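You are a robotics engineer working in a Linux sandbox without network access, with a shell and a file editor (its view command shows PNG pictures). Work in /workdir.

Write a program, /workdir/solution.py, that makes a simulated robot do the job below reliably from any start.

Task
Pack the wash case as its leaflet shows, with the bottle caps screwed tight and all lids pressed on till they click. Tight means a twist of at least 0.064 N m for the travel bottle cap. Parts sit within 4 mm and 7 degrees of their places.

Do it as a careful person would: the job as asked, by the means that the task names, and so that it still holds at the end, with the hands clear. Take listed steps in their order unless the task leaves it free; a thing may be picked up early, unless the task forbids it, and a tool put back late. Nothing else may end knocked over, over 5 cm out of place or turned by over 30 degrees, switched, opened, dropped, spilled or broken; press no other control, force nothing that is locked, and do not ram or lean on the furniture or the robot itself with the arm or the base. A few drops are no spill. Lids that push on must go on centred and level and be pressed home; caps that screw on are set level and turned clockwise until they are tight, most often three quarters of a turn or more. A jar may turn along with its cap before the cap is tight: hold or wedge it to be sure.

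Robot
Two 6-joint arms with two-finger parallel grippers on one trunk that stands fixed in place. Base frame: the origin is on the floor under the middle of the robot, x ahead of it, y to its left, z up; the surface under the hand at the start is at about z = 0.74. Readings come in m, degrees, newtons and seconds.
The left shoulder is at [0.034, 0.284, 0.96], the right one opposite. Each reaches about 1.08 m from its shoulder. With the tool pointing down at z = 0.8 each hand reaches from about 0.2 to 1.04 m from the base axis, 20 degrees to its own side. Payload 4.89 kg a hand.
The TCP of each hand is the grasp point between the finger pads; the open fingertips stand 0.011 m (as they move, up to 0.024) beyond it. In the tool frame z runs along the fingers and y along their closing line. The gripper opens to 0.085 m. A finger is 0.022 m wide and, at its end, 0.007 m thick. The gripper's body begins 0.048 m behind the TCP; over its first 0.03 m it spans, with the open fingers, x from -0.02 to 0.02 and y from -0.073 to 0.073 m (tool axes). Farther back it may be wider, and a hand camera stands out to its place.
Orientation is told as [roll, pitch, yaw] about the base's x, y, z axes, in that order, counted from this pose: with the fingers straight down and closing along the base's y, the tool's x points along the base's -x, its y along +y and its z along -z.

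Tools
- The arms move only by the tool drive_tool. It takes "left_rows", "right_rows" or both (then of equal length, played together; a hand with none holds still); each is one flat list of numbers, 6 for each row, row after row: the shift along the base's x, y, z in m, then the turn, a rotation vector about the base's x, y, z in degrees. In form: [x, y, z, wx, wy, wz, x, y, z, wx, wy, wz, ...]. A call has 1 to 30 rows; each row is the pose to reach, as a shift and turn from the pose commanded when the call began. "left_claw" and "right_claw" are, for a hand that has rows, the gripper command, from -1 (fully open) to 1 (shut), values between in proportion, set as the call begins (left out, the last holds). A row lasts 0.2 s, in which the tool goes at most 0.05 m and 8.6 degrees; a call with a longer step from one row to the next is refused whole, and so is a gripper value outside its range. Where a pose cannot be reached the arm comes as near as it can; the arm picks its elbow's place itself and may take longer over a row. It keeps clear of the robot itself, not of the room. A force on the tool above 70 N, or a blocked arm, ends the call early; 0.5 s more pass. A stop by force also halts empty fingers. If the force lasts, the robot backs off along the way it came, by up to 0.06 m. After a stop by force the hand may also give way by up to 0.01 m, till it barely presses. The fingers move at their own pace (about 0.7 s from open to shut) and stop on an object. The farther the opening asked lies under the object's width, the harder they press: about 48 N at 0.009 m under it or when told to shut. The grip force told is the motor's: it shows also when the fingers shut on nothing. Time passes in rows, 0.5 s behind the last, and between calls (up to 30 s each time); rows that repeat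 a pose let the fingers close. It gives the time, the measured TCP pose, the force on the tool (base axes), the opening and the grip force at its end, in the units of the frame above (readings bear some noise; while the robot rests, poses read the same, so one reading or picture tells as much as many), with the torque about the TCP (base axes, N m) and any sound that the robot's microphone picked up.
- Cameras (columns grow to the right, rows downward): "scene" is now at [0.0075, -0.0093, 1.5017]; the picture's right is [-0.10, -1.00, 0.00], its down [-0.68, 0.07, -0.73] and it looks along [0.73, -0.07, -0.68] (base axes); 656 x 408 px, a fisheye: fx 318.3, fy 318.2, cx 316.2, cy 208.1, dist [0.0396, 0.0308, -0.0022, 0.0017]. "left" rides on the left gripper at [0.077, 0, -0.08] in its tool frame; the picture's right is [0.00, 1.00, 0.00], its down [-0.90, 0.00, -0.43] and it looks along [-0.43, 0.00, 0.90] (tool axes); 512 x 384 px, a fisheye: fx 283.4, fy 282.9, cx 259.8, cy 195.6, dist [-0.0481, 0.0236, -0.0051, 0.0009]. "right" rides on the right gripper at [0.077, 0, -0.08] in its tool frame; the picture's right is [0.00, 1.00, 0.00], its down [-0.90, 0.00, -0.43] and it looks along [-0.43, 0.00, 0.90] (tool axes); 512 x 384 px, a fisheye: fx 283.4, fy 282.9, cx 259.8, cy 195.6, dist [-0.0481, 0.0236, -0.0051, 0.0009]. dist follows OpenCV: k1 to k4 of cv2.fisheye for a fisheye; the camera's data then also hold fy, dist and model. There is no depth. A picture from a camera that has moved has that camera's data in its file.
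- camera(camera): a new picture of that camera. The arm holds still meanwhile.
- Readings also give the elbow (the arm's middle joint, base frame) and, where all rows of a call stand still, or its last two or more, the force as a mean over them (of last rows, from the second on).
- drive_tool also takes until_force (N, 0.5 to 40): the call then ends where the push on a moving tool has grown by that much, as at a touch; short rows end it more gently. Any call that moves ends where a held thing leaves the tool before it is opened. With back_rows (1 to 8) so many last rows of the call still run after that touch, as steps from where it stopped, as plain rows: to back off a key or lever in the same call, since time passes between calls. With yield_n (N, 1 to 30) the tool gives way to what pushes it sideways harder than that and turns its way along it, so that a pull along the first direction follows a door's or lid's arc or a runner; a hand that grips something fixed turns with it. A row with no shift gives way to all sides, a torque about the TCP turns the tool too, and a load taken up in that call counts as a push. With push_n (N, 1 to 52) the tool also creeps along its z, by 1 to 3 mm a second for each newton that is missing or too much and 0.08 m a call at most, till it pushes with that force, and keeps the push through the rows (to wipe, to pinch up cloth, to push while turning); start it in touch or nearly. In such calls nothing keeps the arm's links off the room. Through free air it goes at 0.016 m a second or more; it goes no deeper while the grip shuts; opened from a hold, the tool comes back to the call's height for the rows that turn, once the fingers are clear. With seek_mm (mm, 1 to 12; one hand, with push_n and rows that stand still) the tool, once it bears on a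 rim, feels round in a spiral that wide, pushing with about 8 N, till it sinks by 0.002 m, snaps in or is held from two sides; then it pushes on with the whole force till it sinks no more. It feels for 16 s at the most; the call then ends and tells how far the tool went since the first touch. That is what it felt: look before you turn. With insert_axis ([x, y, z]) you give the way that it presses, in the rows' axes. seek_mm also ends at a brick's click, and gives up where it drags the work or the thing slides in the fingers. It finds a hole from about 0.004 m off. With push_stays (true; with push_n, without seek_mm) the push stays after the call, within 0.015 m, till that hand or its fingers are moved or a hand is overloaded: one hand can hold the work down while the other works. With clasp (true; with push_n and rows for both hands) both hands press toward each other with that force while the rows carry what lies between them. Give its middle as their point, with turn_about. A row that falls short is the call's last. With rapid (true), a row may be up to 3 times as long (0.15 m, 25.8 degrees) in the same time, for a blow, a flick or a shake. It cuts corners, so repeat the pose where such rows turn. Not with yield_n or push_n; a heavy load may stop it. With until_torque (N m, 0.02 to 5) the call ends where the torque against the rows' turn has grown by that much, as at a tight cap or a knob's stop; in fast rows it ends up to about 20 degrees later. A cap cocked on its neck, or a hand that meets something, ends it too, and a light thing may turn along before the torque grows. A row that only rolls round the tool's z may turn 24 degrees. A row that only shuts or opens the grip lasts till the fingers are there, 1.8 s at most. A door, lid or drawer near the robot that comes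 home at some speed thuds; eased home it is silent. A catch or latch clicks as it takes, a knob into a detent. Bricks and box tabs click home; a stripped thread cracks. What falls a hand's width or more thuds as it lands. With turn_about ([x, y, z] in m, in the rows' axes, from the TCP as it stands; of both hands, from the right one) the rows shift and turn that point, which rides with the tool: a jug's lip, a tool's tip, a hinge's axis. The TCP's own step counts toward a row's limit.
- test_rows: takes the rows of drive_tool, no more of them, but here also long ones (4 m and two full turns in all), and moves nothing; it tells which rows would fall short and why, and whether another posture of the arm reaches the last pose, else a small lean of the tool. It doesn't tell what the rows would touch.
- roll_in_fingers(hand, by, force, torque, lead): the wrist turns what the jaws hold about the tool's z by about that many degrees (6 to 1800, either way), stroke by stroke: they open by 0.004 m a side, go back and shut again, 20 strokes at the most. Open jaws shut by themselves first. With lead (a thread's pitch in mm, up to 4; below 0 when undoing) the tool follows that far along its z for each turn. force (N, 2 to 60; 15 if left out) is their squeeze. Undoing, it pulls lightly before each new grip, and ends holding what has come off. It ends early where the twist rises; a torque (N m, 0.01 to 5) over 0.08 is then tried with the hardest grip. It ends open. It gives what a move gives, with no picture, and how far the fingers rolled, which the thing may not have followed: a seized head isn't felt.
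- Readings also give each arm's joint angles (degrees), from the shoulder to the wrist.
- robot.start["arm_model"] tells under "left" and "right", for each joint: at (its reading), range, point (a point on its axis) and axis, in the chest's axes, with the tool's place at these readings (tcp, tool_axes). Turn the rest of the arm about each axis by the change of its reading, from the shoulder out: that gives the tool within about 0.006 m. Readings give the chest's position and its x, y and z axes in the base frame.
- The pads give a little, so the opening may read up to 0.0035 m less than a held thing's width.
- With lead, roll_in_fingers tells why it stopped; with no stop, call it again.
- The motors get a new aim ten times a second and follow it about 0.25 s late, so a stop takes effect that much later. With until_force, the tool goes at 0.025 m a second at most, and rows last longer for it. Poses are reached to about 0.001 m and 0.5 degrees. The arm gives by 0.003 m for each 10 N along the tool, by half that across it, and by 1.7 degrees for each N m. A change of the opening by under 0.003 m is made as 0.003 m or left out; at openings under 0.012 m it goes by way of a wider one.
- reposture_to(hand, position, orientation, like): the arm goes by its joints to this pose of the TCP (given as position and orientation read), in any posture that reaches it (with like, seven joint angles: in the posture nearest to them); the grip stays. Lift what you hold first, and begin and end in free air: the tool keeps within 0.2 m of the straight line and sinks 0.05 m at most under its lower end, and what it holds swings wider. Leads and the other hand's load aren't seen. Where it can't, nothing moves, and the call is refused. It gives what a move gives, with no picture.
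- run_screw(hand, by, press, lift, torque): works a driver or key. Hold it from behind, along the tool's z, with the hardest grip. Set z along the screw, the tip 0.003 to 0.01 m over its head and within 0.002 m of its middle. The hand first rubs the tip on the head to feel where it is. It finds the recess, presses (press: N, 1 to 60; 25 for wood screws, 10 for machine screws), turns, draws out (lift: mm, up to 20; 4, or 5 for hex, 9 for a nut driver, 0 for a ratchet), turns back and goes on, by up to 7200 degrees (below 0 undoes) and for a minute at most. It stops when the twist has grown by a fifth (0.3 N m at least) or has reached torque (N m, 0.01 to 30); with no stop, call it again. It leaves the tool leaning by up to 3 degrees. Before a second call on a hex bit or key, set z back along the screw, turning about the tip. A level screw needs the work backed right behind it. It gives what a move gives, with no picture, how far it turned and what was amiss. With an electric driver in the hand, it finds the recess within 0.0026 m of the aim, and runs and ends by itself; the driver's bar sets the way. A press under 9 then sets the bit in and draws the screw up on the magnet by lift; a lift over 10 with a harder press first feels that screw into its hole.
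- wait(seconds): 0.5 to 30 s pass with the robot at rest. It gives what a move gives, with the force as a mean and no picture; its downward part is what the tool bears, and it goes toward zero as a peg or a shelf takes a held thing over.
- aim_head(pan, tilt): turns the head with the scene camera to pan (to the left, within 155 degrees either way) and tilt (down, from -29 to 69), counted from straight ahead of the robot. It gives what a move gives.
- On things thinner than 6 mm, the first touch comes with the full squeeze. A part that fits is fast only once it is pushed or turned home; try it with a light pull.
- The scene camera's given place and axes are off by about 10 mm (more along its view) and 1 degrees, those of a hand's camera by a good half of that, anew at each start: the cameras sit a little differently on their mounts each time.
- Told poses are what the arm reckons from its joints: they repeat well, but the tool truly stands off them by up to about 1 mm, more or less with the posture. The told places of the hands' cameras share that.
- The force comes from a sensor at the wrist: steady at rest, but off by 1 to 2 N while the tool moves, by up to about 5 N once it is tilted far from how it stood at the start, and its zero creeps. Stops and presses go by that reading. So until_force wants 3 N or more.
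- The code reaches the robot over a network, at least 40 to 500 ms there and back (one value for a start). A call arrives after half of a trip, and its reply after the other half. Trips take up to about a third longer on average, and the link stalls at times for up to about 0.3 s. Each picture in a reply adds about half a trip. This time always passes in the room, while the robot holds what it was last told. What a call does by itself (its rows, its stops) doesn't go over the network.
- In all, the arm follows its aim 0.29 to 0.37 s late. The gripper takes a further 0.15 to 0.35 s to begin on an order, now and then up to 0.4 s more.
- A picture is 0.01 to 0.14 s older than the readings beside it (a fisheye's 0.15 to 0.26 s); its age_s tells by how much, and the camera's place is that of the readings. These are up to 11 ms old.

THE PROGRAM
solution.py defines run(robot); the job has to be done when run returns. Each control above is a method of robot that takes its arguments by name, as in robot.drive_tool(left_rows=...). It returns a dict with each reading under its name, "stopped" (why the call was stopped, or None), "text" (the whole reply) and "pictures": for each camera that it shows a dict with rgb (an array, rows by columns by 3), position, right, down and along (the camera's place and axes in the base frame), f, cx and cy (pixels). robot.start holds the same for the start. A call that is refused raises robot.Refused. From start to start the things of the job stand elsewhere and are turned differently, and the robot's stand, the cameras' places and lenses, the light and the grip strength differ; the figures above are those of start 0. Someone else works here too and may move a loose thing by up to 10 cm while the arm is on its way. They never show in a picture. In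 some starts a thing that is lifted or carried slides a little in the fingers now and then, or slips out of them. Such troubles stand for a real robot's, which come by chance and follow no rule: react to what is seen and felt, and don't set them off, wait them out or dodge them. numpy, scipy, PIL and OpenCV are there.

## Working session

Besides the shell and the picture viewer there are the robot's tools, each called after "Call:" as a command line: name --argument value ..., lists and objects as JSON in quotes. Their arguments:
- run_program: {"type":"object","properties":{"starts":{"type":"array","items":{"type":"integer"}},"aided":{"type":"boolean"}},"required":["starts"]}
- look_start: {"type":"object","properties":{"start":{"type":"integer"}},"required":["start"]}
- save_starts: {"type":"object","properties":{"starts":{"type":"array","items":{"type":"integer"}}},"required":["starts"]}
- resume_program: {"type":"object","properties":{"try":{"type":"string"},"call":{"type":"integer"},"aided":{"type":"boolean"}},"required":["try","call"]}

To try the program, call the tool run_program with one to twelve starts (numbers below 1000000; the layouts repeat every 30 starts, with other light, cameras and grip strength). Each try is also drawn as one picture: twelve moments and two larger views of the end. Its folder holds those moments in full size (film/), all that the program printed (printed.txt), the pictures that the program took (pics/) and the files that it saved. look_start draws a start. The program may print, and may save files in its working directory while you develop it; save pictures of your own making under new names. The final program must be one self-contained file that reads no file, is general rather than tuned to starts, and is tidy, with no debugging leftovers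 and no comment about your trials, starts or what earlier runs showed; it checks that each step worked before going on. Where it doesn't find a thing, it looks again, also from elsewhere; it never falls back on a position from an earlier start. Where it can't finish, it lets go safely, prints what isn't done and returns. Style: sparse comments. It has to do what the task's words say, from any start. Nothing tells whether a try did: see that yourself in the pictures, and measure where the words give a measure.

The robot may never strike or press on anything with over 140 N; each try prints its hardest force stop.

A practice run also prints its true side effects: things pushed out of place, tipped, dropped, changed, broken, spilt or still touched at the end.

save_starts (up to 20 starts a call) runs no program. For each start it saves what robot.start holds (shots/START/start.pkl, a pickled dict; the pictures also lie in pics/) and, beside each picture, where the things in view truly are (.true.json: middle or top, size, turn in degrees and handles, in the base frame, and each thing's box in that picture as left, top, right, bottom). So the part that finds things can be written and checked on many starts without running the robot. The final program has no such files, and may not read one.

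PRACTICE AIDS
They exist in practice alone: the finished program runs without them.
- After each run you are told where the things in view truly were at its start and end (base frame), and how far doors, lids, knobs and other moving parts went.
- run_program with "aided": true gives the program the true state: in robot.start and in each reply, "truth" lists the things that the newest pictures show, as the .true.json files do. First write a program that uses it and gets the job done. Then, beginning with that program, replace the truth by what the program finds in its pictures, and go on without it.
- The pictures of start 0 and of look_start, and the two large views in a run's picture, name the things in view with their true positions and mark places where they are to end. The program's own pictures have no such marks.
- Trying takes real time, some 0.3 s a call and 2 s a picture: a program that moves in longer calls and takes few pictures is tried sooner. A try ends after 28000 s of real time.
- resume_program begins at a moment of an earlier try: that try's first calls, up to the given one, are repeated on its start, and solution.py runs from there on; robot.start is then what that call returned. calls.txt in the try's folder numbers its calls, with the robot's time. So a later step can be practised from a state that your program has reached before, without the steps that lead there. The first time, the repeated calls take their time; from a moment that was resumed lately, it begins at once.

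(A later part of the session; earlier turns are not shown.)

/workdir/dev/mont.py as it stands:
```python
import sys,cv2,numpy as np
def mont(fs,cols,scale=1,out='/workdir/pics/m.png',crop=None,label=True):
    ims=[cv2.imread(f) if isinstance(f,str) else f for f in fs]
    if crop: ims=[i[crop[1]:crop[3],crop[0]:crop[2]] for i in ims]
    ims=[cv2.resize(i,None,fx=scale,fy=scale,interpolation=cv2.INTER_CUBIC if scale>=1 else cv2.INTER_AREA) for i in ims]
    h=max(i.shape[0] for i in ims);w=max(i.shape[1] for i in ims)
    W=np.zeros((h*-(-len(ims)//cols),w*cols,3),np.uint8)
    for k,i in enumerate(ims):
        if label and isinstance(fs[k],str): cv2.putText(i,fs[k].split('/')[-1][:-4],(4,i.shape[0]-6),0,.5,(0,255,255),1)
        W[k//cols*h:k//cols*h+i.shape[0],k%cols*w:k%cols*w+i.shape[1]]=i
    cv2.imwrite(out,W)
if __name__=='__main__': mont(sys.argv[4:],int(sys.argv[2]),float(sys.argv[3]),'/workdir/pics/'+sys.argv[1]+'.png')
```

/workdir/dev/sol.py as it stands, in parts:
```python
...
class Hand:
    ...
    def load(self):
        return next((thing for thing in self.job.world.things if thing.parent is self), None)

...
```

Call:
run_program --starts '[0,1,2,3,4,5,6,7,8,9,10,14]' --aided true

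```text
start 0: the program ran to its end; ended at 45 s after 26 calls; force stops 0; side effects: none; picture: runs/016_start0/film.png
truly, at the start (base frame, m): wash case middle [0.785, -0.006, 0.757], turned -90.0 degrees; shampoo bottle middle [0.778, 0.37, 0.781], turned 18.0 degrees; shower gel bottle middle [0.663, 0.305, 0.781], turned 177.0 degrees; conditioner bottle middle [0.791, 0.211, 0.781], turned -25.0 degrees; day cream pot middle [0.904, -0.062, 0.754], turned 149.0 degrees; night cream pot middle [0.629, 0.149, 0.754], turned 4.0 degrees; toothbrush tube middle [0.881, 0.166, 0.789], turned 10.0 degrees; travel soap dish middle [0.648, -0.125, 0.749], turned -36.0 degrees; guest soap middle [0.759, -0.184, 0.752], turned -28.0 degrees; travel bottle cap middle [0.87, 0.24, 0.75], turned 54.0 degrees; travel bottle cap middle [0.677, 0.41, 0.75], turned -146.0 degrees; travel bottle cap middle [0.966, 0.27, 0.75], turned -97.0 degrees; cream pot lid middle [0.651, -0.002, 0.748], turned 0.0 degrees; cream pot lid middle [0.735, 0.291, 0.748], turned -94.0 degrees; soap dish lid middle [0.641, -0.458, 0.751], turned 145.0 degrees; wash case lid middle [0.831, -0.367, 0.797], turned 104.0 degrees
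truly, at the end (base frame, m): wash case middle [0.785, -0.006, 0.757], turned -90.0 degrees; shampoo bottle middle [0.778, 0.37, 0.781], turned 18.0 degrees; shower gel bottle middle [0.663, 0.305, 0.781], turned 177.0 degrees; conditioner bottle middle [0.791, 0.211, 0.781], turned -25.0 degrees; day cream pot middle [0.904, -0.062, 0.754], turned 149.0 degrees; night cream pot middle [0.629, 0.149, 0.754], turned 4.0 degrees; toothbrush tube middle [0.881, 0.166, 0.789], turned 10.0 degrees; travel soap dish middle [0.648, -0.125, 0.749], turned -36.0 degrees; guest soap middle [0.759, -0.184, 0.752], turned -28.0 degrees; travel bottle cap middle [0.87, 0.24, 0.75], turned 54.0 degrees; travel bottle cap middle [0.677, 0.41, 0.75], turned -146.0 degrees; travel bottle cap middle [0.966, 0.27, 0.75], turned -97.0 degrees; cream pot lid middle [0.651, -0.002, 0.748], turned 0.0 degrees; cream pot lid middle [0.735, 0.291, 0.748], turned -94.0 degrees; soap dish lid middle [0.641, -0.458, 0.751], turned 145.0 degrees; wash case lid middle [0.831, -0.367, 0.797], turned 104.0 degrees
table [ 0.846 -0.014] 0.0 case [ 0.766 -0.018] 90.0
right survey [ 0.752 -0.343  0.982] [6. 0. 0.] 4.5 0.0005
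right survey [ 0.882 -0.213  0.982] [14.  0.  0.] 6.7 0.0006
right high [ 0.775 -0.013  0.997] [30.  0.  0.] 9.1 0.0005
right calib [ 0.777 -0.048  0.899] [-70.   0.   0.] 12.9 0.0006
right calib [ 0.794 -0.002  0.899] [30.  0.  0.] 16.6 0.0002
right calib [0.746 0.007 0.899] [130.   0.   0.] 20.4 0.0005
left survey [0.752 0.285 0.982] [-11.   0.   0.] 27.8 0.0005
left survey [0.919 0.29  0.981] [-9. -8.  0.] 29.9 0.0004
left high [ 0.775 -0.023  0.997] [-32.   0.   0.] 33.0 0.0001
left calib [ 0.745 -0.042  0.899] [-132.    0.    0.] 36.7 0.0003
left calib [ 0.793 -0.035  0.899] [-32.   0.   0.] 40.5 0.0005
left calib [0.778 0.012 0.899] [68.  0.  0.] 44.4 0.0007

start 1: the program ran to its end; ended at 62 s after 26 calls; force stops 0; side effects: none; picture: runs/016_start1/film.png
truly, at the start (base frame, m): wash case middle [0.803, -0.017, 0.757], turned -88.0 degrees; shampoo bottle middle [0.779, 0.493, 0.781], turned -119.0 degrees; shower gel bottle middle [0.734, 0.331, 0.781], turned 17.0 degrees; conditioner bottle middle [0.888, 0.427, 0.781], turned -66.0 degrees; day cream pot middle [0.673, 0.202, 0.754], turned 75.0 degrees; night cream pot middle [0.673, 0.119, 0.754], turned -64.0 degrees; toothbrush tube middle [0.836, 0.164, 0.789], turned 74.0 degrees; travel soap dish middle [0.656, -0.052, 0.749], turned -19.0 degrees; guest soap middle [0.618, -0.213, 0.752], turned 66.0 degrees; travel bottle cap middle [0.862, 0.252, 0.75], turned 95.0 degrees; travel bottle cap middle [0.669, 0.396, 0.75], turned -85.0 degrees; travel bottle cap middle [0.927, 0.276, 0.75], turned 50.0 degrees; cream pot lid middle [0.648, 0.282, 0.748], turned -157.0 degrees; cream pot lid middle [0.771, 0.184, 0.748], turned 168.0 degrees; soap dish lid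 middle [0.644, -0.347, 0.751], turned -21.0 degrees; wash case lid middle [0.872, -0.374, 0.797], turned -137.0 degrees
truly, at the end (base frame, m): wash case middle [0.803, -0.017, 0.757], turned -88.0 degrees; shampoo bottle middle [0.779, 0.493, 0.781], turned -119.0 degrees; shower gel bottle middle [0.734, 0.331, 0.781], turned 17.0 degrees; conditioner bottle middle [0.888, 0.427, 0.781], turned -66.0 degrees; day cream pot middle [0.673, 0.202, 0.754], turned 75.0 degrees; night cream pot middle [0.673, 0.119, 0.754], turned -64.0 degrees; toothbrush tube middle [0.836, 0.164, 0.789], turned 74.0 degrees; travel soap dish middle [0.656, -0.052, 0.749], turned -19.0 degrees; guest soap middle [0.618, -0.213, 0.752], turned 66.0 degrees; travel bottle cap middle [0.862, 0.252, 0.75], turned 95.0 degrees; travel bottle cap middle [0.669, 0.396, 0.75], turned -85.0 degrees; travel bottle cap middle [0.927, 0.276, 0.75], turned 50.0 degrees; cream pot lid middle [0.648, 0.282, 0.748], turned -157.0 degrees; cream pot lid middle [0.771, 0.184, 0.748], turned 168.0 degrees; soap dish lid middle [0.644, -0.347, 0.751], turned -21.0 degrees; wash case lid middle [0.872, -0.374, 0.797], turned -137.0 degrees
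table [ 0.85803521 -0.0020346 ] 1.0 case [ 0.7943242  -0.01914912] 91.0
right survey [ 0.77  -0.333  0.982] [7. 0. 0.] 6.4 0.0003
right survey [ 0.865 -0.209  0.981] [15. -8. -0.] 9.6 0.0008
right high [ 0.803 -0.014  0.997] [29.  0.  0.] 13.5 0.0006
right calib [ 0.805 -0.049  0.899] [-71.   0.   0.] 18.6 0.0004
right calib [ 0.822 -0.004  0.899] [29.  0.  0.] 23.6 0.0003
right calib [0.774 0.006 0.899] [129.   0.   0.] 28.6 0.0004
left survey [0.759 0.295 0.982] [-10.   0.   0.] 37.7 0.0003
left survey [0.925 0.303 0.981] [-8. -8.  0.] 41.2 0.0003
left high [ 0.777 -0.009  0.996] [-31.  -8.   0.] 45.5 0.0006
left calib [ 0.773 -0.043  0.899] [-131.    0.    0.] 50.7 0.0003
left calib [ 0.822 -0.036  0.899] [-31.   0.   0.] 55.8 0.0005
left calib [0.806 0.011 0.899] [69.  0.  0.] 60.8 0.0004

start 2: the program ran to its end; ended at 57 s after 26 calls; force stops 0; side effects: none; picture: runs/016_start2/film.png
truly, at the start (base frame, m): wash case middle [0.73, 0.145, 0.757], turned 147.0 degrees; shampoo bottle middle [0.666, 0.555, 0.781], turned 101.0 degrees; shower gel bottle middle [0.907, 0.181, 0.781], turned 62.0 degrees; conditioner bottle middle [0.838, 0.376, 0.781], turned 24.0 degrees; day cream pot middle [0.83, 0.451, 0.754], turned 24.0 degrees; night cream pot middle [0.774, 0.525, 0.754], turned 76.0 degrees; toothbrush tube middle [0.716, 0.305, 0.789], turned -166.0 degrees; travel soap dish middle [0.864, -0.054, 0.749], turned 107.0 degrees; guest soap middle [0.718, -0.06, 0.752], turned -179.0 degrees; travel bottle cap middle [0.952, 0.383, 0.75], turned 27.0 degrees; travel bottle cap middle [0.887, 0.524, 0.75], turned -33.0 degrees; travel bottle cap middle [0.782, 0.314, 0.75], turned 38.0 degrees; cream pot lid middle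 [0.732, 0.402, 0.748], turned 154.0 degrees; cream pot lid middle [0.642, 0.306, 0.748], turned 91.0 degrees; soap dish lid middle [0.72, -0.367, 0.751], turned 149.0 degrees; wash case lid middle [0.821, -0.205, 0.797], turned 175.0 degrees
truly, at the end (base frame, m): wash case middle [0.73, 0.145, 0.757], turned 147.0 degrees; shampoo bottle middle [0.666, 0.555, 0.781], turned 101.0 degrees; shower gel bottle middle [0.907, 0.181, 0.781], turned 62.0 degrees; conditioner bottle middle [0.838, 0.376, 0.781], turned 24.0 degrees; day cream pot middle [0.83, 0.451, 0.754], turned 24.0 degrees; night cream pot middle [0.774, 0.525, 0.754], turned 76.0 degrees; toothbrush tube middle [0.716, 0.305, 0.789], turned -166.0 degrees; travel soap dish middle [0.864, -0.054, 0.749], turned 107.0 degrees; guest soap middle [0.718, -0.06, 0.752], turned -179.0 degrees; travel bottle cap middle [0.952, 0.383, 0.75], turned 27.0 degrees; travel bottle cap middle [0.887, 0.524, 0.75], turned -33.0 degrees; travel bottle cap middle [0.782, 0.314, 0.75], turned 38.0 degrees; cream pot lid middle [0.732, 0.402, 0.748], turned 154.0 degrees; cream pot lid middle [0.642, 0.306, 0.748], turned 91.0 degrees; soap dish lid middle [0.72, -0.367, 0.751], turned 149.0 degrees; wash case lid middle [0.821, -0.205, 0.797], turned 175.0 degrees
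table [0.862 0.108] 0.0 case [0.726 0.148] 150.0
right survey [ 0.768 -0.22   0.982] [16.  0.  0.] 6.2 0.0003
right survey [ 0.866 -0.102  0.981] [22. -8. -0.] 9.1 0.0004
right high [0.71  0.135 0.996] [40. -8. -0.] 12.7 0.0002
right calib [0.742 0.121 0.899] [-60.   0.   0.] 17.5 0.0001
right calib [0.737 0.157 0.902] [40. -8. -0.] 22.3 0.0001
right calib [0.701 0.168 0.899] [140.   0.   0.] 27.1 0.0004
left survey [0.768 0.408 0.982] [-1.  0.  0.] 36.2 0.0003
left survey [0.934 0.408 0.981] [-1. -8.  0.] 39.1 0.0006
left high [0.736 0.144 0.997] [-22.   0.   0.] 42.8 0.0007
left calib [0.709 0.121 0.899] [-122.    0.    0.] 47.4 0.0006
left calib [0.756 0.136 0.899] [-22.   0.   0.] 52.0 0.0004
left calib [0.733 0.179 0.899] [78.  0.  0.] 56.6 0.0003

start 3: the program ran to its end; ended at 49 s after 26 calls; force stops 0; side effects: none; picture: runs/016_start3/film.png
truly, at the start (base frame, m): wash case middle [0.809, -0.029, 0.757], turned -73.0 degrees; shampoo bottle middle [0.646, 0.126, 0.781], turned 119.0 degrees; shower gel bottle middle [0.73, 0.286, 0.781], turned 105.0 degrees; conditioner bottle middle [0.712, 0.207, 0.781], turned 98.0 degrees; day cream pot middle [0.647, 0.023, 0.754], turned 118.0 degrees; night cream pot middle [0.623, 0.194, 0.754], turned 80.0 degrees; toothbrush tube middle [0.997, 0.371, 0.789], turned -5.0 degrees; travel soap dish middle [0.626, -0.11, 0.749], turned -88.0 degrees; guest soap middle [0.696, -0.24, 0.752], turned -142.0 degrees; travel bottle cap middle [0.805, 0.38, 0.75], turned -39.0 degrees; travel bottle cap middle [0.825, 0.152, 0.75], turned -102.0 degrees; travel bottle cap middle [0.888, 0.148, 0.75], turned -163.0 degrees; cream pot lid middle [0.873, 0.248, 0.748], turned -118.0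 degrees; cream pot lid middle [0.663, 0.398, 0.748], turned 160.0 degrees; soap dish lid middle [0.659, -0.402, 0.751], turned -114.0 degrees; wash case lid middle [0.941, -0.347, 0.797], turned 37.0 degrees
truly, at the end (base frame, m): wash case middle [0.809, -0.029, 0.757], turned -73.0 degrees; shampoo bottle middle [0.646, 0.126, 0.781], turned 119.0 degrees; shower gel bottle middle [0.73, 0.286, 0.781], turned 105.0 degrees; conditioner bottle middle [0.712, 0.207, 0.781], turned 98.0 degrees; day cream pot middle [0.647, 0.023, 0.754], turned 118.0 degrees; night cream pot middle [0.623, 0.194, 0.754], turned 80.0 degrees; toothbrush tube middle [0.997, 0.371, 0.789], turned -5.0 degrees; travel soap dish middle [0.626, -0.11, 0.749], turned -88.0 degrees; guest soap middle [0.696, -0.24, 0.752], turned -142.0 degrees; travel bottle cap middle [0.805, 0.38, 0.75], turned -39.0 degrees; travel bottle cap middle [0.825, 0.152, 0.75], turned -102.0 degrees; travel bottle cap middle [0.888, 0.148, 0.75], turned -163.0 degrees; cream pot lid middle [0.873, 0.248, 0.748], turned -118.0 degrees; cream pot lid middle [0.663, 0.398, 0.748], turned 160.0 degrees; soap dish lid middle [0.659, -0.402, 0.751], turned -114.0 degrees; wash case lid middle [0.941, -0.347, 0.797], turned 37.0 degrees
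table [0.86998429 0.00199994] 0.44999999999999996 case [ 0.81426876 -0.03443877] 102.45
right survey [ 0.779 -0.328  0.982] [7. 0. 0.] 5.8 0.0006
right survey [ 0.875 -0.205  0.981] [15. -8.  0.] 8.0 0.0004
right high [ 0.824 -0.03   0.997] [27.  0.  0.] 10.6 0.0003
right calib [ 0.824 -0.065  0.899] [-73.   0.   0.] 14.5 0.0002
right calib [ 0.843 -0.02   0.899] [27.  0.  0.] 18.5 0.0004
right calib [ 0.795 -0.009  0.899] [127.   0.   0.] 22.5 0.0003
left survey [0.774 0.3   0.982] [-10.   0.   0.] 30.1 0.0003
left survey [0.94  0.306 0.981] [-7. -8.  0.] 32.5 0.0004
left high [ 0.797 -0.024  0.996] [-31.  -8.   0.] 35.9 0.0005
left calib [ 0.793 -0.058  0.899] [-131.    0.    0.] 40.0 0.0003
left calib [ 0.826 -0.042  0.902] [-31.  -8.   0.] 44.2 0.0006
left calib [ 0.826 -0.005  0.899] [69.  0.  0.] 48.4 0.0006

start 4: the program ran to its end; ended at 45 s after 26 calls; force stops 0; side effects: none; picture: runs/016_start4/film.png
truly, at the start (base frame, m): wash case middle [0.786, 0.02, 0.757], turned -88.0 degrees; shampoo bottle middle [0.918, 0.301, 0.781], turned 109.0 degrees; shower gel bottle middle [0.866, 0.398, 0.781], turned -44.0 degrees; conditioner bottle middle [0.835, 0.303, 0.781], turned 153.0 degrees; day cream pot middle [0.665, -0.039, 0.754], turned 140.0 degrees; night cream pot middle [0.866, 0.222, 0.754], turned 93.0 degrees; toothbrush tube middle [0.684, 0.243, 0.789], turned 22.0 degrees; travel soap dish middle [0.7, -0.156, 0.749], turned -79.0 degrees; guest soap middle [0.64, -0.259, 0.752], turned 4.0 degrees; travel bottle cap middle [0.994, 0.395, 0.75], turned 96.0 degrees; travel bottle cap middle [0.701, 0.42, 0.75], turned 168.0 degrees; travel bottle cap middle [0.905, 0.086, 0.75], turned -58.0 degrees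; cream pot lid middle [0.631, 0.144, 0.748], turned 151.0 degrees; cream pot lid middle [0.735, 0.352, 0.748], turned 15.0 degrees; soap dish lid middle [0.828, -0.169, 0.751], turned 62.0 degrees; wash case lid middle [0.854, -0.349, 0.797], turned -1.0 degrees
truly, at the end (base frame, m): wash case middle [0.786, 0.02, 0.757], turned -88.0 degrees; shampoo bottle middle [0.918, 0.301, 0.781], turned 109.0 degrees; shower gel bottle middle [0.866, 0.398, 0.781], turned -44.0 degrees; conditioner bottle middle [0.835, 0.303, 0.781], turned 153.0 degrees; day cream pot middle [0.665, -0.039, 0.754], turned 140.0 degrees; night cream pot middle [0.866, 0.222, 0.754], turned 93.0 degrees; toothbrush tube middle [0.684, 0.243, 0.789], turned 22.0 degrees; travel soap dish middle [0.7, -0.156, 0.749], turned -79.0 degrees; guest soap middle [0.64, -0.259, 0.752], turned 4.0 degrees; travel bottle cap middle [0.994, 0.395, 0.75], turned 96.0 degrees; travel bottle cap middle [0.701, 0.42, 0.75], turned 168.0 degrees; travel bottle cap middle [0.905, 0.086, 0.75], turned -58.0 degrees; cream pot lid middle [0.631, 0.144, 0.748], turned 151.0 degrees; cream pot lid middle [0.735, 0.352, 0.748], turned 15.0 degrees; soap dish lid middle [0.828, -0.169, 0.751], turned 62.0 degrees; wash case lid middle [0.854, -0.349, 0.797], turned -1.0 degrees
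table [ 0.84801753 -0.00201738] 0.5 case [0.77981068 0.0213883 ] 90.5
right survey [ 0.757 -0.332  0.982] [7. 0. 0.] 4.9 0.0003
right survey [ 0.886 -0.2    0.982] [15.  0.  0.] 7.0 0.0005
right high [0.789 0.027 0.997] [32.  0.  0.] 9.6 0.0004
right calib [ 0.792 -0.008  0.899] [-68.   0.   0.] 13.3 0.0004
right calib [0.807 0.038 0.899] [32.  0.  0.] 17.1 0.0003
right calib [0.759 0.045 0.899] [132.   0.   0.] 20.9 0.0004
left survey [0.751 0.296 0.982] [-10.   0.   0.] 28.3 0.0004
left survey [0.918 0.303 0.981] [-8. -8.  0.] 30.5 0.0005
left high [0.789 0.016 0.997] [-29.   0.   0.] 33.2 0.0007
left calib [ 0.76  -0.003  0.899] [-129.    0.    0.] 37.0 0.0004
left calib [0.808 0.006 0.899] [-29.   0.   0.] 40.7 0.0004
left calib [0.79  0.052 0.899] [71.  0.  0.] 44.5 0.0004

start 5: the program ran to its end; ended at 47 s after 26 calls; force stops 0; side effects: none; picture: runs/016_start5/film.png
truly, at the start (base frame, m): wash case middle [0.788, 0.103, 0.757], turned -175.0 degrees; shampoo bottle middle [0.905, -0.052, 0.781], turned -89.0 degrees; shower gel bottle middle [0.748, 0.427, 0.781], turned -31.0 degrees; conditioner bottle middle [0.885, 0.353, 0.781], turned -104.0 degrees; day cream pot middle [0.891, 0.235, 0.754], turned -36.0 degrees; night cream pot middle [0.993, 0.297, 0.754], turned -168.0 degrees; toothbrush tube middle [0.829, 0.336, 0.789], turned 124.0 degrees; travel soap dish middle [0.669, -0.092, 0.749], turned -127.0 degrees; guest soap middle [0.848, -0.145, 0.752], turned -167.0 degrees; travel bottle cap middle [0.842, -0.053, 0.75], turned 27.0 degrees; travel bottle cap middle [0.71, 0.345, 0.75], turned -116.0 degrees; travel bottle cap middle [0.823, 0.255, 0.75], turned 27.0 degrees; cream pot lid middle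 [0.674, 0.265, 0.748], turned -154.0 degrees; cream pot lid middle [0.613, 0.134, 0.748], turned -173.0 degrees; soap dish lid middle [0.687, -0.358, 0.751], turned 148.0 degrees; wash case lid middle [0.954, -0.389, 0.797], turned -91.0 degrees
truly, at the end (base frame, m): wash case middle [0.788, 0.103, 0.757], turned -175.0 degrees; shampoo bottle middle [0.905, -0.052, 0.781], turned -89.0 degrees; shower gel bottle middle [0.748, 0.427, 0.781], turned -31.0 degrees; conditioner bottle middle [0.885, 0.353, 0.781], turned -104.0 degrees; day cream pot middle [0.891, 0.235, 0.754], turned -36.0 degrees; night cream pot middle [0.993, 0.297, 0.754], turned -168.0 degrees; toothbrush tube middle [0.829, 0.336, 0.789], turned 124.0 degrees; travel soap dish middle [0.669, -0.092, 0.749], turned -127.0 degrees; guest soap middle [0.848, -0.145, 0.752], turned -167.0 degrees; travel bottle cap middle [0.842, -0.053, 0.75], turned 27.0 degrees; travel bottle cap middle [0.71, 0.345, 0.75], turned -116.0 degrees; travel bottle cap middle [0.823, 0.255, 0.75], turned 27.0 degrees; cream pot lid middle [0.674, 0.265, 0.748], turned -154.0 degrees; cream pot lid middle [0.613, 0.134, 0.748], turned -173.0 degrees; soap dish lid middle [0.687, -0.358, 0.751], turned 148.0 degrees; wash case lid middle [0.954, -0.389, 0.797], turned -91.0 degrees
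table [0.8680105  0.00201044] -0.3 case [0.78853519 0.10242795] 5.699999999999999
right survey [ 0.772 -0.327  0.982] [7. 0. 0.] 5.0 0.0002
right survey [ 0.87  -0.205  0.981] [15. -8.  0.] 7.1 0.0006
right high [0.772 0.09  0.996] [36. -8.  0.] 10.0 0.0005
right calib [0.788 0.064 0.897] [-64.   1.   8.] 14.1 0.0003
right calib [0.8   0.111 0.902] [36. -8.  0.] 18.2 0.0004
right calib [0.752 0.115 0.897] [136.   1.  -8.] 22.3 0.0006
left survey [0.776 0.302 0.982] [-9.  0.  0.] 30.3 0.0007
left survey [0.942 0.305 0.981] [-7. -8. -0.] 32.6 0.0008
left high [0.798 0.098 0.997] [-24.   0.   0.] 35.3 0.0001
left calib [0.771 0.076 0.899] [-124.    0.    0.] 39.2 0.0005
left calib [0.818 0.09  0.899] [-24.   0.   0.] 43.1 0.0003
left calib [0.796 0.133 0.899] [76.  0.  0.] 47.0 0.0004

start 6: the program ran to its end; ended at 56 s after 26 calls; force stops 0; side effects: none; picture: runs/016_start6/film.png
truly, at the start (base frame, m): wash case middle [0.796, -0.003, 0.757], turned -90.0 degrees; shampoo bottle middle [0.91, -0.007, 0.781], turned -110.0 degrees; shower gel bottle middle [0.85, 0.408, 0.781], turned -99.0 degrees; conditioner bottle middle [0.814, 0.218, 0.781], turned -85.0 degrees; day cream pot middle [0.911, 0.295, 0.754], turned 34.0 degrees; night cream pot middle [0.696, 0.199, 0.754], turned 26.0 degrees; toothbrush tube middle [0.693, 0.29, 0.789], turned -27.0 degrees; travel soap dish middle [0.649, 0.046, 0.749], turned -1.0 degrees; guest soap middle [0.637, -0.086, 0.752], turned -25.0 degrees; travel bottle cap middle [0.628, 0.247, 0.75], turned 66.0 degrees; travel bottle cap middle [0.779, 0.159, 0.75], turned 36.0 degrees; travel bottle cap middle [0.898, 0.14, 0.75], turned 13.0 degrees; cream pot lid middle [0.902,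 0.205, 0.748], turned 160.0 degrees; cream pot lid middle [0.633, 0.398, 0.748], turned -64.0 degrees; soap dish lid middle [0.892, -0.2, 0.751], turned -106.0 degrees; wash case lid middle [0.795, -0.389, 0.797], turned 157.0 degrees
truly, at the end (base frame, m): wash case middle [0.796, -0.003, 0.757], turned -90.0 degrees; shampoo bottle middle [0.91, -0.007, 0.781], turned -110.0 degrees; shower gel bottle middle [0.85, 0.408, 0.781], turned -99.0 degrees; conditioner bottle middle [0.814, 0.218, 0.781], turned -85.0 degrees; day cream pot middle [0.911, 0.295, 0.754], turned 34.0 degrees; night cream pot middle [0.696, 0.199, 0.754], turned 26.0 degrees; toothbrush tube middle [0.693, 0.29, 0.789], turned -27.0 degrees; travel soap dish middle [0.649, 0.046, 0.749], turned -1.0 degrees; guest soap middle [0.637, -0.086, 0.752], turned -25.0 degrees; travel bottle cap middle [0.628, 0.247, 0.75], turned 66.0 degrees; travel bottle cap middle [0.779, 0.159, 0.75], turned 36.0 degrees; travel bottle cap middle [0.898, 0.14, 0.75], turned 13.0 degrees; cream pot lid middle [0.902, 0.205, 0.748], turned 160.0 degrees; cream pot lid middle [0.633, 0.398, 0.748], turned -64.0 degrees; soap dish lid middle [0.892, -0.2, 0.751], turned -106.0 degrees; wash case lid middle [0.795, -0.389, 0.797], turned 157.0 degrees
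table [ 0.868 -0.01 ] 0.0 case [ 0.804 -0.01 ] 90.0
right survey [ 0.774 -0.339  0.982] [6. 0. 0.] 5.3 0.0005
right survey [ 0.871 -0.217  0.981] [14. -8.  0.] 8.3 0.0005
right high [ 0.813 -0.005  0.997] [29.  0.  0.] 11.4 0.0005
right calib [ 0.814 -0.04   0.899] [-71.   0.   0.] 16.1 0.0003
right calib [0.832 0.005 0.899] [29.  0.  0.] 20.8 0.0006
right calib [0.784 0.015 0.899] [129.   0.   0.] 25.4 0.0006
left survey [0.774 0.289 0.982] [-10.   0.   0.] 33.9 0.0004
left survey [0.941 0.294 0.981] [-8. -8.  0.] 36.9 0.0007
left high [0.786 0.    0.996] [-30.  -8.  -0.] 40.7 0.0008
left calib [ 0.783 -0.034  0.899] [-130.    0.    0.] 45.5 0.0002
left calib [ 0.816 -0.017  0.902] [-30.  -8.  -0.] 50.4 0.0006
left calib [0.815 0.02  0.899] [70.  0.  0.] 55.3 0.0007

start 7: the program ran to its end; ended at 49 s after 26 calls; force stops 0; side effects: none; picture: runs/016_start7/film.png
truly, at the start (base frame, m): wash case middle [0.809, -0.009, 0.757], turned -90.0 degrees; shampoo bottle middle [0.973, 0.367, 0.781], turned -173.0 degrees; shower gel bottle middle [0.881, 0.198, 0.781], turned 176.0 degrees; conditioner bottle middle [0.659, 0.287, 0.781], turned -83.0 degrees; day cream pot middle [0.762, 0.381, 0.754], turned 97.0 degrees; night cream pot middle [0.663, 0.11, 0.754], turned -35.0 degrees; toothbrush tube middle [0.7, 0.188, 0.789], turned -112.0 degrees; travel soap dish middle [0.684, -0.035, 0.749], turned 77.0 degrees; guest soap middle [0.676, -0.323, 0.752], turned -89.0 degrees; travel bottle cap middle [0.763, 0.251, 0.75], turned -168.0 degrees; travel bottle cap middle [0.966, 0.297, 0.75], turned -46.0 degrees; travel bottle cap middle [0.598, 0.193, 0.75], turned -60.0 degrees; cream pot lid middle [0.781, 0.155, 0.748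], turned -99.0 degrees; cream pot lid middle [0.839, 0.327, 0.748], turned -177.0 degrees; soap dish lid middle [0.687, -0.45, 0.751], turned 34.0 degrees; wash case lid middle [0.819, -0.262, 0.797], turned -85.0 degrees
truly, at the end (base frame, m): wash case middle [0.809, -0.009, 0.757], turned -90.0 degrees; shampoo bottle middle [0.973, 0.367, 0.781], turned -173.0 degrees; shower gel bottle middle [0.881, 0.198, 0.781], turned 176.0 degrees; conditioner bottle middle [0.659, 0.287, 0.781], turned -83.0 degrees; day cream pot middle [0.762, 0.381, 0.754], turned 97.0 degrees; night cream pot middle [0.663, 0.11, 0.754], turned -35.0 degrees; toothbrush tube middle [0.7, 0.188, 0.789], turned -112.0 degrees; travel soap dish middle [0.684, -0.035, 0.749], turned 77.0 degrees; guest soap middle [0.676, -0.323, 0.752], turned -89.0 degrees; travel bottle cap middle [0.763, 0.251, 0.75], turned -168.0 degrees; travel bottle cap middle [0.966, 0.297, 0.75], turned -46.0 degrees; travel bottle cap middle [0.598, 0.193, 0.75], turned -60.0 degrees; cream pot lid middle [0.781, 0.155, 0.748], turned -99.0 degrees; cream pot lid middle [0.839, 0.327, 0.748], turned -177.0 degrees; soap dish lid middle [0.687, -0.45, 0.751], turned 34.0 degrees; wash case lid middle [0.819, -0.262, 0.797], turned -85.0 degrees
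table [ 0.8659657  -0.01807011] 1.0 case [ 0.81411324 -0.02697642] 91.0
right survey [ 0.778 -0.349  0.982] [6. 0. 0.] 4.8 0.0002
right survey [ 0.873 -0.224  0.981] [14. -8.  0.] 7.1 0.0003
right high [ 0.796 -0.037  0.996] [28. -8.  0.] 9.7 0.0005
right calib [ 0.824 -0.057  0.899] [-72.   0.   0.] 14.0 0.0005
right calib [ 0.842 -0.012  0.899] [28.  0.  0.] 18.1 0.0007
right calib [ 0.795 -0.002  0.899] [128.   0.   0.] 22.2 0.0006
left survey [0.767 0.279 0.982] [-11.   0.   0.] 29.9 0.0002
left survey [0.933 0.288 0.981] [-9. -8.  0.] 32.4 0.0005
left high [ 0.796 -0.016  0.996] [-31.  -8.   0.] 35.7 0.0002
left calib [ 0.793 -0.051  0.899] [-131.    0.    0.] 40.0 0.0004
left calib [ 0.826 -0.034  0.902] [-31.  -8.   0.] 44.3 0.0004
left calib [0.825 0.003 0.899] [69.  0.  0.] 48.6 0.0002

start 8: the program ran to its end; ended at 46 s after 26 calls; force stops 0; side effects: none; picture: runs/016_start8/film.png
truly, at the start (base frame, m): wash case middle [0.797, 0.034, 0.757], turned 168.0 degrees; shampoo bottle middle [0.96, 0.294, 0.781], turned 71.0 degrees; shower gel bottle middle [0.675, 0.482, 0.781], turned -143.0 degrees; conditioner bottle middle [0.797, 0.393, 0.781], turned 162.0 degrees; day cream pot middle [0.72, 0.18, 0.754], turned -170.0 degrees; night cream pot middle [0.7, 0.377, 0.754], turned 40.0 degrees; toothbrush tube middle [0.883, 0.192, 0.789], turned 40.0 degrees; travel soap dish middle [0.834, -0.141, 0.749], turned -166.0 degrees; guest soap middle [0.742, -0.134, 0.752], turned 95.0 degrees; travel bottle cap middle [0.882, 0.302, 0.75], turned -101.0 degrees; travel bottle cap middle [0.698, 0.284, 0.75], turned -35.0 degrees; travel bottle cap middle [0.818, 0.233, 0.75], turned -23.0 degrees; cream pot lid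 middle [0.665, -0.106, 0.748], turned -36.0 degrees; cream pot lid middle [0.615, 0.319, 0.748], turned -156.0 degrees; soap dish lid middle [0.687, -0.293, 0.751], turned -89.0 degrees; wash case lid middle [0.837, -0.378, 0.797], turned -77.0 degrees
truly, at the end (base frame, m): wash case middle [0.797, 0.034, 0.757], turned 168.0 degrees; shampoo bottle middle [0.96, 0.294, 0.781], turned 71.0 degrees; shower gel bottle middle [0.675, 0.482, 0.781], turned -143.0 degrees; conditioner bottle middle [0.797, 0.393, 0.781], turned 162.0 degrees; day cream pot middle [0.72, 0.18, 0.754], turned -170.0 degrees; night cream pot middle [0.7, 0.377, 0.754], turned 40.0 degrees; toothbrush tube middle [0.883, 0.192, 0.789], turned 40.0 degrees; travel soap dish middle [0.834, -0.141, 0.749], turned -166.0 degrees; guest soap middle [0.742, -0.134, 0.752], turned 95.0 degrees; travel bottle cap middle [0.882, 0.302, 0.75], turned -101.0 degrees; travel bottle cap middle [0.698, 0.284, 0.75], turned -35.0 degrees; travel bottle cap middle [0.818, 0.233, 0.75], turned -23.0 degrees; cream pot lid middle [0.665, -0.106, 0.748], turned -36.0 degrees; cream pot lid middle [0.615, 0.319, 0.748], turned -156.0 degrees; soap dish lid middle [0.687, -0.293, 0.751], turned -89.0 degrees; wash case lid middle [0.837, -0.378, 0.797], turned -77.0 degrees
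table [ 0.86225122 -0.00437508] 1.0 case [0.79363329 0.03043267] 169.0
right survey [ 0.774 -0.335  0.982] [7. 0. 0.] 4.8 0.0004
right survey [ 0.869 -0.211  0.981] [15. -8.  0.] 6.8 0.0004
right high [0.776 0.02  0.996] [32. -8.  0.] 9.4 0.0004
right calib [0.805 0.001 0.899] [-68.   0.   0.] 13.5 0.0004
right calib [0.806 0.038 0.902] [32. -8.  0.] 17.6 0.0003
right calib [0.772 0.054 0.899] [132.   0.   0.] 21.6 0.0003
left survey [0.763 0.293 0.982] [-10.   0.   0.] 29.1 0.0001
left survey [0.93  0.301 0.981] [-8. -8. -0.] 31.4 0.0005
left high [0.803 0.026 0.997] [-28.   0.   0.] 34.2 0.0005
left calib [0.774 0.005 0.899] [-128.    0.    0.] 38.1 0.0004
left calib [0.822 0.015 0.899] [-28.   0.   0.] 41.9 0.0004
left calib [0.803 0.061 0.899] [72.  0.  0.] 45.8 0.0005

start 9: the program ran to its end; ended at 49 s after 26 calls; force stops 0; side effects: none; picture: runs/016_start9/film.png
truly, at the start (base frame, m): wash case middle [0.812, 0.047, 0.757], turned 180.0 degrees; shampoo bottle middle [0.863, 0.217, 0.781], turned 55.0 degrees; shower gel bottle middle [0.777, 0.339, 0.781], turned -119.0 degrees; conditioner bottle middle [0.737, 0.446, 0.781], turned 153.0 degrees; day cream pot middle [0.817, 0.412, 0.754], turned -68.0 degrees; night cream pot middle [0.647, 0.001, 0.754], turned 127.0 degrees; toothbrush tube middle [0.633, 0.464, 0.789], turned 64.0 degrees; travel soap dish middle [0.623, -0.213, 0.749], turned -76.0 degrees; guest soap middle [0.711, -0.224, 0.752], turned -50.0 degrees; travel bottle cap middle [0.885, 0.376, 0.75], turned 44.0 degrees; travel bottle cap middle [0.895, 0.157, 0.75], turned -100.0 degrees; travel bottle cap middle [0.7, 0.182, 0.75], turned 4.0 degrees; cream pot lid middle [0.668, 0.334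, 0.748], turned 148.0 degrees; cream pot lid middle [0.765, 0.276, 0.748], turned 176.0 degrees; soap dish lid middle [0.677, -0.431, 0.751], turned -173.0 degrees; wash case lid middle [0.866, -0.329, 0.797], turned 87.0 degrees
truly, at the end (base frame, m): wash case middle [0.812, 0.047, 0.757], turned 180.0 degrees; shampoo bottle middle [0.863, 0.217, 0.781], turned 55.0 degrees; shower gel bottle middle [0.777, 0.339, 0.781], turned -119.0 degrees; conditioner bottle middle [0.737, 0.446, 0.781], turned 153.0 degrees; day cream pot middle [0.817, 0.412, 0.754], turned -68.0 degrees; night cream pot middle [0.647, 0.001, 0.754], turned 127.0 degrees; toothbrush tube middle [0.633, 0.464, 0.789], turned 64.0 degrees; travel soap dish middle [0.623, -0.213, 0.749], turned -76.0 degrees; guest soap middle [0.711, -0.224, 0.752], turned -50.0 degrees; travel bottle cap middle [0.885, 0.376, 0.75], turned 44.0 degrees; travel bottle cap middle [0.895, 0.157, 0.75], turned -100.0 degrees; travel bottle cap middle [0.7, 0.182, 0.75], turned 4.0 degrees; cream pot lid middle [0.668, 0.334, 0.748], turned 148.0 degrees; cream pot lid middle [0.765, 0.276, 0.748], turned 176.0 degrees; soap dish lid middle [0.677, -0.431, 0.751], turned -173.0 degrees; wash case lid middle [0.866, -0.329, 0.797], turned 87.0 degrees
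table [ 0.85798262 -0.00801753] 0.5 case [0.80953067 0.04356162] 0.5
right survey [ 0.767 -0.338  0.982] [7. 0. 0.] 5.1 0.0002
right survey [ 0.896 -0.206  0.982] [14.  0.  0.] 7.5 0.0008
right high [0.792 0.033 0.996] [32. -8. -0.] 10.4 0.0004
right calib [0.821 0.014 0.899] [-68.   0.   0.] 14.7 0.0004
right calib [0.822 0.051 0.902] [32. -8. -0.] 18.9 0.0001
right calib [0.788 0.067 0.899] [132.   0.   0.] 23.2 0.0006
left survey [0.761 0.29  0.982] [-11.   0.   0.] 31.1 0.0003
left survey [0.928 0.297 0.981] [-8. -8.  0.] 33.6 0.0005
left high [0.819 0.039 0.997] [-27.   0.   0.] 36.7 0.0005
left calib [0.79  0.018 0.899] [-127.    0.    0.] 40.8 0.0006
left calib [0.838 0.029 0.899] [-27.   0.   0.] 44.8 0.0005
left calib [0.819 0.074 0.899] [73.  0.  0.] 48.9 0.0005

start 10: the program ran to its end; ended at 51 s after 26 calls; force stops 0; side effects: none; picture: runs/016_start10/film.png
truly, at the start (base frame, m): wash case middle [0.858, 0.086, 0.757], turned 175.0 degrees; shampoo bottle middle [0.928, 0.231, 0.781], turned 143.0 degrees; shower gel bottle middle [0.774, 0.35, 0.781], turned -46.0 degrees; conditioner bottle middle [1.01, 0.323, 0.781], turned -74.0 degrees; day cream pot middle [0.679, 0.455, 0.754], turned 117.0 degrees; night cream pot middle [0.666, 0.06, 0.754], turned -133.0 degrees; toothbrush tube middle [0.664, 0.297, 0.789], turned 129.0 degrees; travel soap dish middle [0.696, -0.116, 0.749], turned -21.0 degrees; guest soap middle [0.817, -0.118, 0.752], turned -105.0 degrees; travel bottle cap middle [0.859, 0.21, 0.75], turned 34.0 degrees; travel bottle cap middle [0.833, 0.425, 0.75], turned 35.0 degrees; travel bottle cap middle [0.921, 0.363, 0.75], turned -99.0 degrees; cream pot lid middle [0.784, 0.236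, 0.748], turned 105.0 degrees; cream pot lid middle [0.936, 0.461, 0.748], turned 179.0 degrees; soap dish lid middle [0.679, -0.293, 0.751], turned -159.0 degrees; wash case lid middle [0.943, -0.301, 0.797], turned 117.0 degrees
truly, at the end (base frame, m): wash case middle [0.858, 0.086, 0.757], turned 175.0 degrees; shampoo bottle middle [0.928, 0.231, 0.781], turned 143.0 degrees; shower gel bottle middle [0.774, 0.35, 0.781], turned -46.0 degrees; conditioner bottle middle [1.01, 0.323, 0.781], turned -74.0 degrees; day cream pot middle [0.679, 0.455, 0.754], turned 117.0 degrees; night cream pot middle [0.666, 0.06, 0.754], turned -133.0 degrees; toothbrush tube middle [0.664, 0.297, 0.789], turned 129.0 degrees; travel soap dish middle [0.696, -0.116, 0.749], turned -21.0 degrees; guest soap middle [0.817, -0.118, 0.752], turned -105.0 degrees; travel bottle cap middle [0.859, 0.21, 0.75], turned 34.0 degrees; travel bottle cap middle [0.833, 0.425, 0.75], turned 35.0 degrees; travel bottle cap middle [0.921, 0.363, 0.75], turned -99.0 degrees; cream pot lid middle [0.784, 0.236, 0.748], turned 105.0 degrees; cream pot lid middle [0.936, 0.461, 0.748], turned 179.0 degrees; soap dish lid middle [0.679, -0.293, 0.751], turned -159.0 degrees; wash case lid middle [0.943, -0.301, 0.797], turned 117.0 degrees
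table [0.914 0.06 ] 0.0 case [0.882 0.092] 174.0
right survey [ 0.82  -0.269  0.982] [11.  0.  0.] 5.4 0.0006
right survey [ 0.918 -0.148  0.981] [18. -8. -0.] 7.5 0.0003
right high [0.838 0.065 0.991] [ 32. -16.   0.] 10.1 0.0002
right calib [0.865 0.044 0.893] [-68.   3.  16.] 14.6 0.0008
right calib [0.879 0.09  0.903] [ 32. -16.   0.] 20.0 0.0004
right calib [0.832 0.098 0.893] [132.   3. -16.] 25.3 0.0003
left survey [0.82  0.36  0.982] [-5.  0.  0.] 33.8 0.0003
left survey [0.953 0.364 0.975] [ -4. -16.  -0.] 36.0 0.0005
left high [0.863 0.1   0.996] [-22.  -8.   0.] 38.7 0.0004
left calib [0.865 0.065 0.899] [-122.    0.    0.] 42.8 0.0003
left calib [0.895 0.087 0.902] [-22.  -8.   0.] 47.0 0.0004
left calib [0.888 0.123 0.899] [78.  0.  0.] 51.1 0.0002

start 14: the program ran to its end; ended at 51 s after 26 calls; force stops 0; side effects: none; picture: runs/016_start14/film.png
truly, at the start (base frame, m): wash case middle [0.887, 0.064, 0.757], turned -88.0 degrees; shampoo bottle middle [0.9, 0.318, 0.781], turned 18.0 degrees; shower gel bottle middle [0.869, 0.246, 0.781], turned -4.0 degrees; conditioner bottle middle [0.727, 0.46, 0.781], turned 8.0 degrees; day cream pot middle [0.757, 0.321, 0.754], turned -13.0 degrees; night cream pot middle [0.784, 0.572, 0.754], turned -93.0 degrees; toothbrush tube middle [0.705, 0.244, 0.789], turned 89.0 degrees; travel soap dish middle [0.756, -0.057, 0.749], turned -74.0 degrees; guest soap middle [0.775, -0.175, 0.752], turned -122.0 degrees; travel bottle cap middle [0.943, 0.566, 0.75], turned 54.0 degrees; travel bottle cap middle [0.89, 0.383, 0.75], turned 91.0 degrees; travel bottle cap middle [0.909, 0.473, 0.75], turned -133.0 degrees; cream pot lid middle [0.734, 0.185, 0.748], turned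 -151.0 degrees; cream pot lid middle [1.089, 0.435, 0.748], turned 132.0 degrees; soap dish lid middle [0.742, -0.287, 0.751], turned 116.0 degrees; wash case lid middle [0.95, -0.3, 0.797], turned 117.0 degrees
truly, at the end (base frame, m): wash case middle [0.887, 0.064, 0.757], turned -88.0 degrees; shampoo bottle middle [0.9, 0.318, 0.781], turned 18.0 degrees; shower gel bottle middle [0.869, 0.246, 0.781], turned -4.0 degrees; conditioner bottle middle [0.727, 0.46, 0.781], turned 8.0 degrees; day cream pot middle [0.757, 0.321, 0.754], turned -13.0 degrees; night cream pot middle [0.784, 0.572, 0.754], turned -93.0 degrees; toothbrush tube middle [0.705, 0.244, 0.789], turned 89.0 degrees; travel soap dish middle [0.756, -0.057, 0.749], turned -74.0 degrees; guest soap middle [0.775, -0.175, 0.752], turned -122.0 degrees; travel bottle cap middle [0.943, 0.566, 0.75], turned 54.0 degrees; travel bottle cap middle [0.89, 0.383, 0.75], turned 91.0 degrees; travel bottle cap middle [0.909, 0.473, 0.75], turned -133.0 degrees; cream pot lid middle [0.734, 0.185, 0.748], turned -151.0 degrees; cream pot lid middle [1.089, 0.435, 0.748], turned 132.0 degrees; soap dish lid middle [0.742, -0.287, 0.751], turned 116.0 degrees; wash case lid middle [0.95, -0.3, 0.797], turned 117.0 degrees
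table [0.95998953 0.11799997] 0.3 case [0.88826279 0.0656237 ] 90.3
right survey [ 0.868 -0.211  0.982] [15.  0.  0.] 5.5 0.0004
right survey [ 0.934 -0.103  0.975] [ 20. -16.   0.] 7.7 0.0001
right high [0.844 0.04  0.991] [ 30. -16.   0.] 10.2 0.0004
right calib [0.87  0.018 0.893] [-69.   3.  16.] 14.8 0.0007
right calib [0.885 0.064 0.903] [ 30. -16.   0.] 19.4 0.0005
right calib [0.838 0.073 0.893] [130.   3. -16.] 24.1 0.0006
left survey [0.865 0.417 0.982] [-0.  0.  0.] 32.7 0.0006
left survey [0.997 0.419 0.975] [ -0. -16.   0.] 34.9 0.0006
left high [0.869 0.074 0.996] [-23.  -8.   0.] 38.3 0.0001
left calib [0.855 0.046 0.897] [-123.    1.    8.] 42.5 0.0007
left calib [0.901 0.06  0.902] [-23.  -8.   0.] 46.8 0.0004
left calib [0.88  0.103 0.897] [77.  1. -8.] 51.0 0.0003
```

```bash
cd /workdir/dev; cat viz.py fake.py; python3 -c "
import pickle
d=pickle.load(open('../runs/016_start0/survey.pkl','rb'))
v=d['views'][3];print(v.keys());print({k:x for k,x in v['pic'].items() if k!='rgb'});print(v['truth'])
"
```

```text
import sys;sys.path.insert(0,'/workdir/dev')
from sol import *
from mont import mont
import pickle
PAL=np.array([(90,70,40),(255,130,190),(0,220,0),(255,255,0),(255,130,0),(150,0,255),(0,200,200),(255,0,0),(255,220,160),(255,255,255),(130,170,255),(0,0,200),(0,0,0)],np.uint8)
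def lab(v):return PAL[v.labels][...,::-1].copy()
def bgr(v):return np.uint8(v.rgb[...,::-1]).copy()
np.set_printoptions(precision=3,suppress=True,linewidth=200)
from viz import *
class Fake:
    class Refused(Exception):pass
    def __init__(s,n):
        s.start=pickle.load(open(f'/workdir/shots/{n}/start.pkl','rb'));s.r=dict(s.start,stopped=None,text='');s.calls=0
    def drive_tool(s,**k):
        s.r=dict(s.r);s.calls+=1
        for h in('left','right'):
            if h+'_rows' in k:
                R=np.reshape(k[h+'_rows'],(-1,6));assert len(R)<=30
                p=tool_pose(s.r[h+'_position'],*s.r[h+'_orientation'][::-1]);q=p
                for r in R:
                    n=frame(p[:3,3]+r[:3],r[3:])@shifted(p,-p[:3,3]);assert norm(n[:3,3]-q[:3,3])<=.05 and norm(turn_between(q,n))<=8.6,(norm(n[:3,3]-q[:3,3]),norm(turn_between(q,n)));q=n
                s.r[h+'_position']=q[:3,3];s.r[h+'_orientation']=tool_angles(q)[::-1];s.r['time_s']+=.2*len(R)+.5
                if h+'_claw' in k:s.r[h+'_grip_width']=(1-k[h+'_claw'])/2*.085
        return s.r
    def camera(s,camera):return s.start
dict_keys(['hand', 'tag', 'pic', 'truth', 'tool', 'opening'])
{'position': array([0.7508, 0.0239, 0.9796]), 'right': array([9.423e-01, 3.348e-01, 1.000e-04]), 'down': array([ 0.3022, -0.8508,  0.4299]), 'along': array([ 0.144 , -0.405 , -0.9029]), 'f': 283.4, 'cx': 259.8, 'cy': 195.6, 'fy': 282.9, 'dist': array([-0.0481,  0.0236, -0.0051,  0.0009]), 'model': 'fisheye', 'age_s': 0.242}
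[{'name': 'wash case', 'centre': [0.785, -0.006, 0.757], 'size': [0.218, 0.143, 0.034], 'yaw': -90.0, 'tilt': 0, 'foot_top_z': [0.74, 0.774]}, {'name': 'shampoo bottle', 'centre': [0.778, 0.37, 0.781], 'size': [0.036, 0.036, 0.083], 'yaw': 18.0, 'tilt': 0, 'foot_top_z': [0.74, 0.823]}, {'name': 'shower gel bottle', 'centre': [0.663, 0.305, 0.781], 'size': [0.036, 0.036, 0.083], 'yaw': 177.0, 'tilt': 0, 'foot_top_z': [0.74, 0.823]}, {'name': 'conditioner bottle', 'centre': [0.791, 0.211, 0.781], 'size': [0.036, 0.036, 0.083], 'yaw': -25.0, 'tilt': 0, 'foot_top_z': [0.74, 0.823]}, {'name': 'day cream pot', 'centre': [0.904, -0.062, 0.754], 'size': [0.042, 0.042, 0.028], 'yaw': 149.0, 'tilt': 0, 'foot_top_z': [0.74, 0.768]}, {'name': 'night cream pot', 'centre': [0.629, 0.149, 0.754], 'size': [0.042, 0.042, 0.028], 'yaw': 4.0, 'tilt': 0, 'foot_top_z': [0.74, 0.768]}, {'name': 'toothbrush tube', 'centre': [0.881, 0.166, 0.789], 'size': [0.026, 0.026, 0.098], 'yaw': 10.0, 'tilt': 0, 'foot_top_z': [0.74, 0.838]}, {'name': 'travel soap dish', 'centre': [0.648, -0.125, 0.749], 'size': [0.08, 0.056, 0.019], 'yaw': -36.0, 'tilt': 0, 'foot_top_z': [0.74, 0.759]}, {'name': 'guest soap', 'centre': [0.759, -0.184, 0.752], 'size': [0.062, 0.038, 0.024], 'yaw': -28.0, 'tilt': 0, 'foot_top_z': [0.74, 0.764]}, {'name': 'travel bottle cap', 'centre': [0.87, 0.24, 0.75], 'size': [0.03, 0.03, 0.02], 'yaw': 54.0, 'tilt': 0, 'foot_top_z': [0.74, 0.76]}, {'name': 'travel bottle cap', 'centre': [0.677, 0.41, 0.75], 'size': [0.03, 0.03, 0.02], 'yaw': -146.0, 'tilt': 0, 'foot_top_z': [0.74, 0.76]}, {'name': 'travel bottle cap', 'centre': [0.966, 0.27, 0.75], 'size': [0.03, 0.03, 0.02], 'yaw': -97.0, 'tilt': 0, 'foot_top_z': [0.74, 0.76]}, {'name': 'cream pot lid', 'centre': [0.651, -0.002, 0.748],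 'size': [0.042, 0.042, 0.016], 'yaw': 0.0, 'tilt': 0, 'foot_top_z': [0.74, 0.756]}, {'name': 'cream pot lid', 'centre': [0.735, 0.291, 0.748], 'size': [0.042, 0.042, 0.016], 'yaw': -94.0, 'tilt': 0, 'foot_top_z': [0.74, 0.756]}, {'name': 'soap dish lid', 'centre': [0.641, -0.458, 0.751], 'size': [0.08, 0.056, 0.022], 'yaw': 145.0, 'tilt': 0, 'foot_top_z': [0.74, 0.762]}, {'name': 'wash case lid', 'centre': [0.831, -0.367, 0.797], 'size': [0.218, 0.143, 0.114], 'yaw': 104.0, 'tilt': 0, 'foot_top_z': [0.74, 0.854]}]
```

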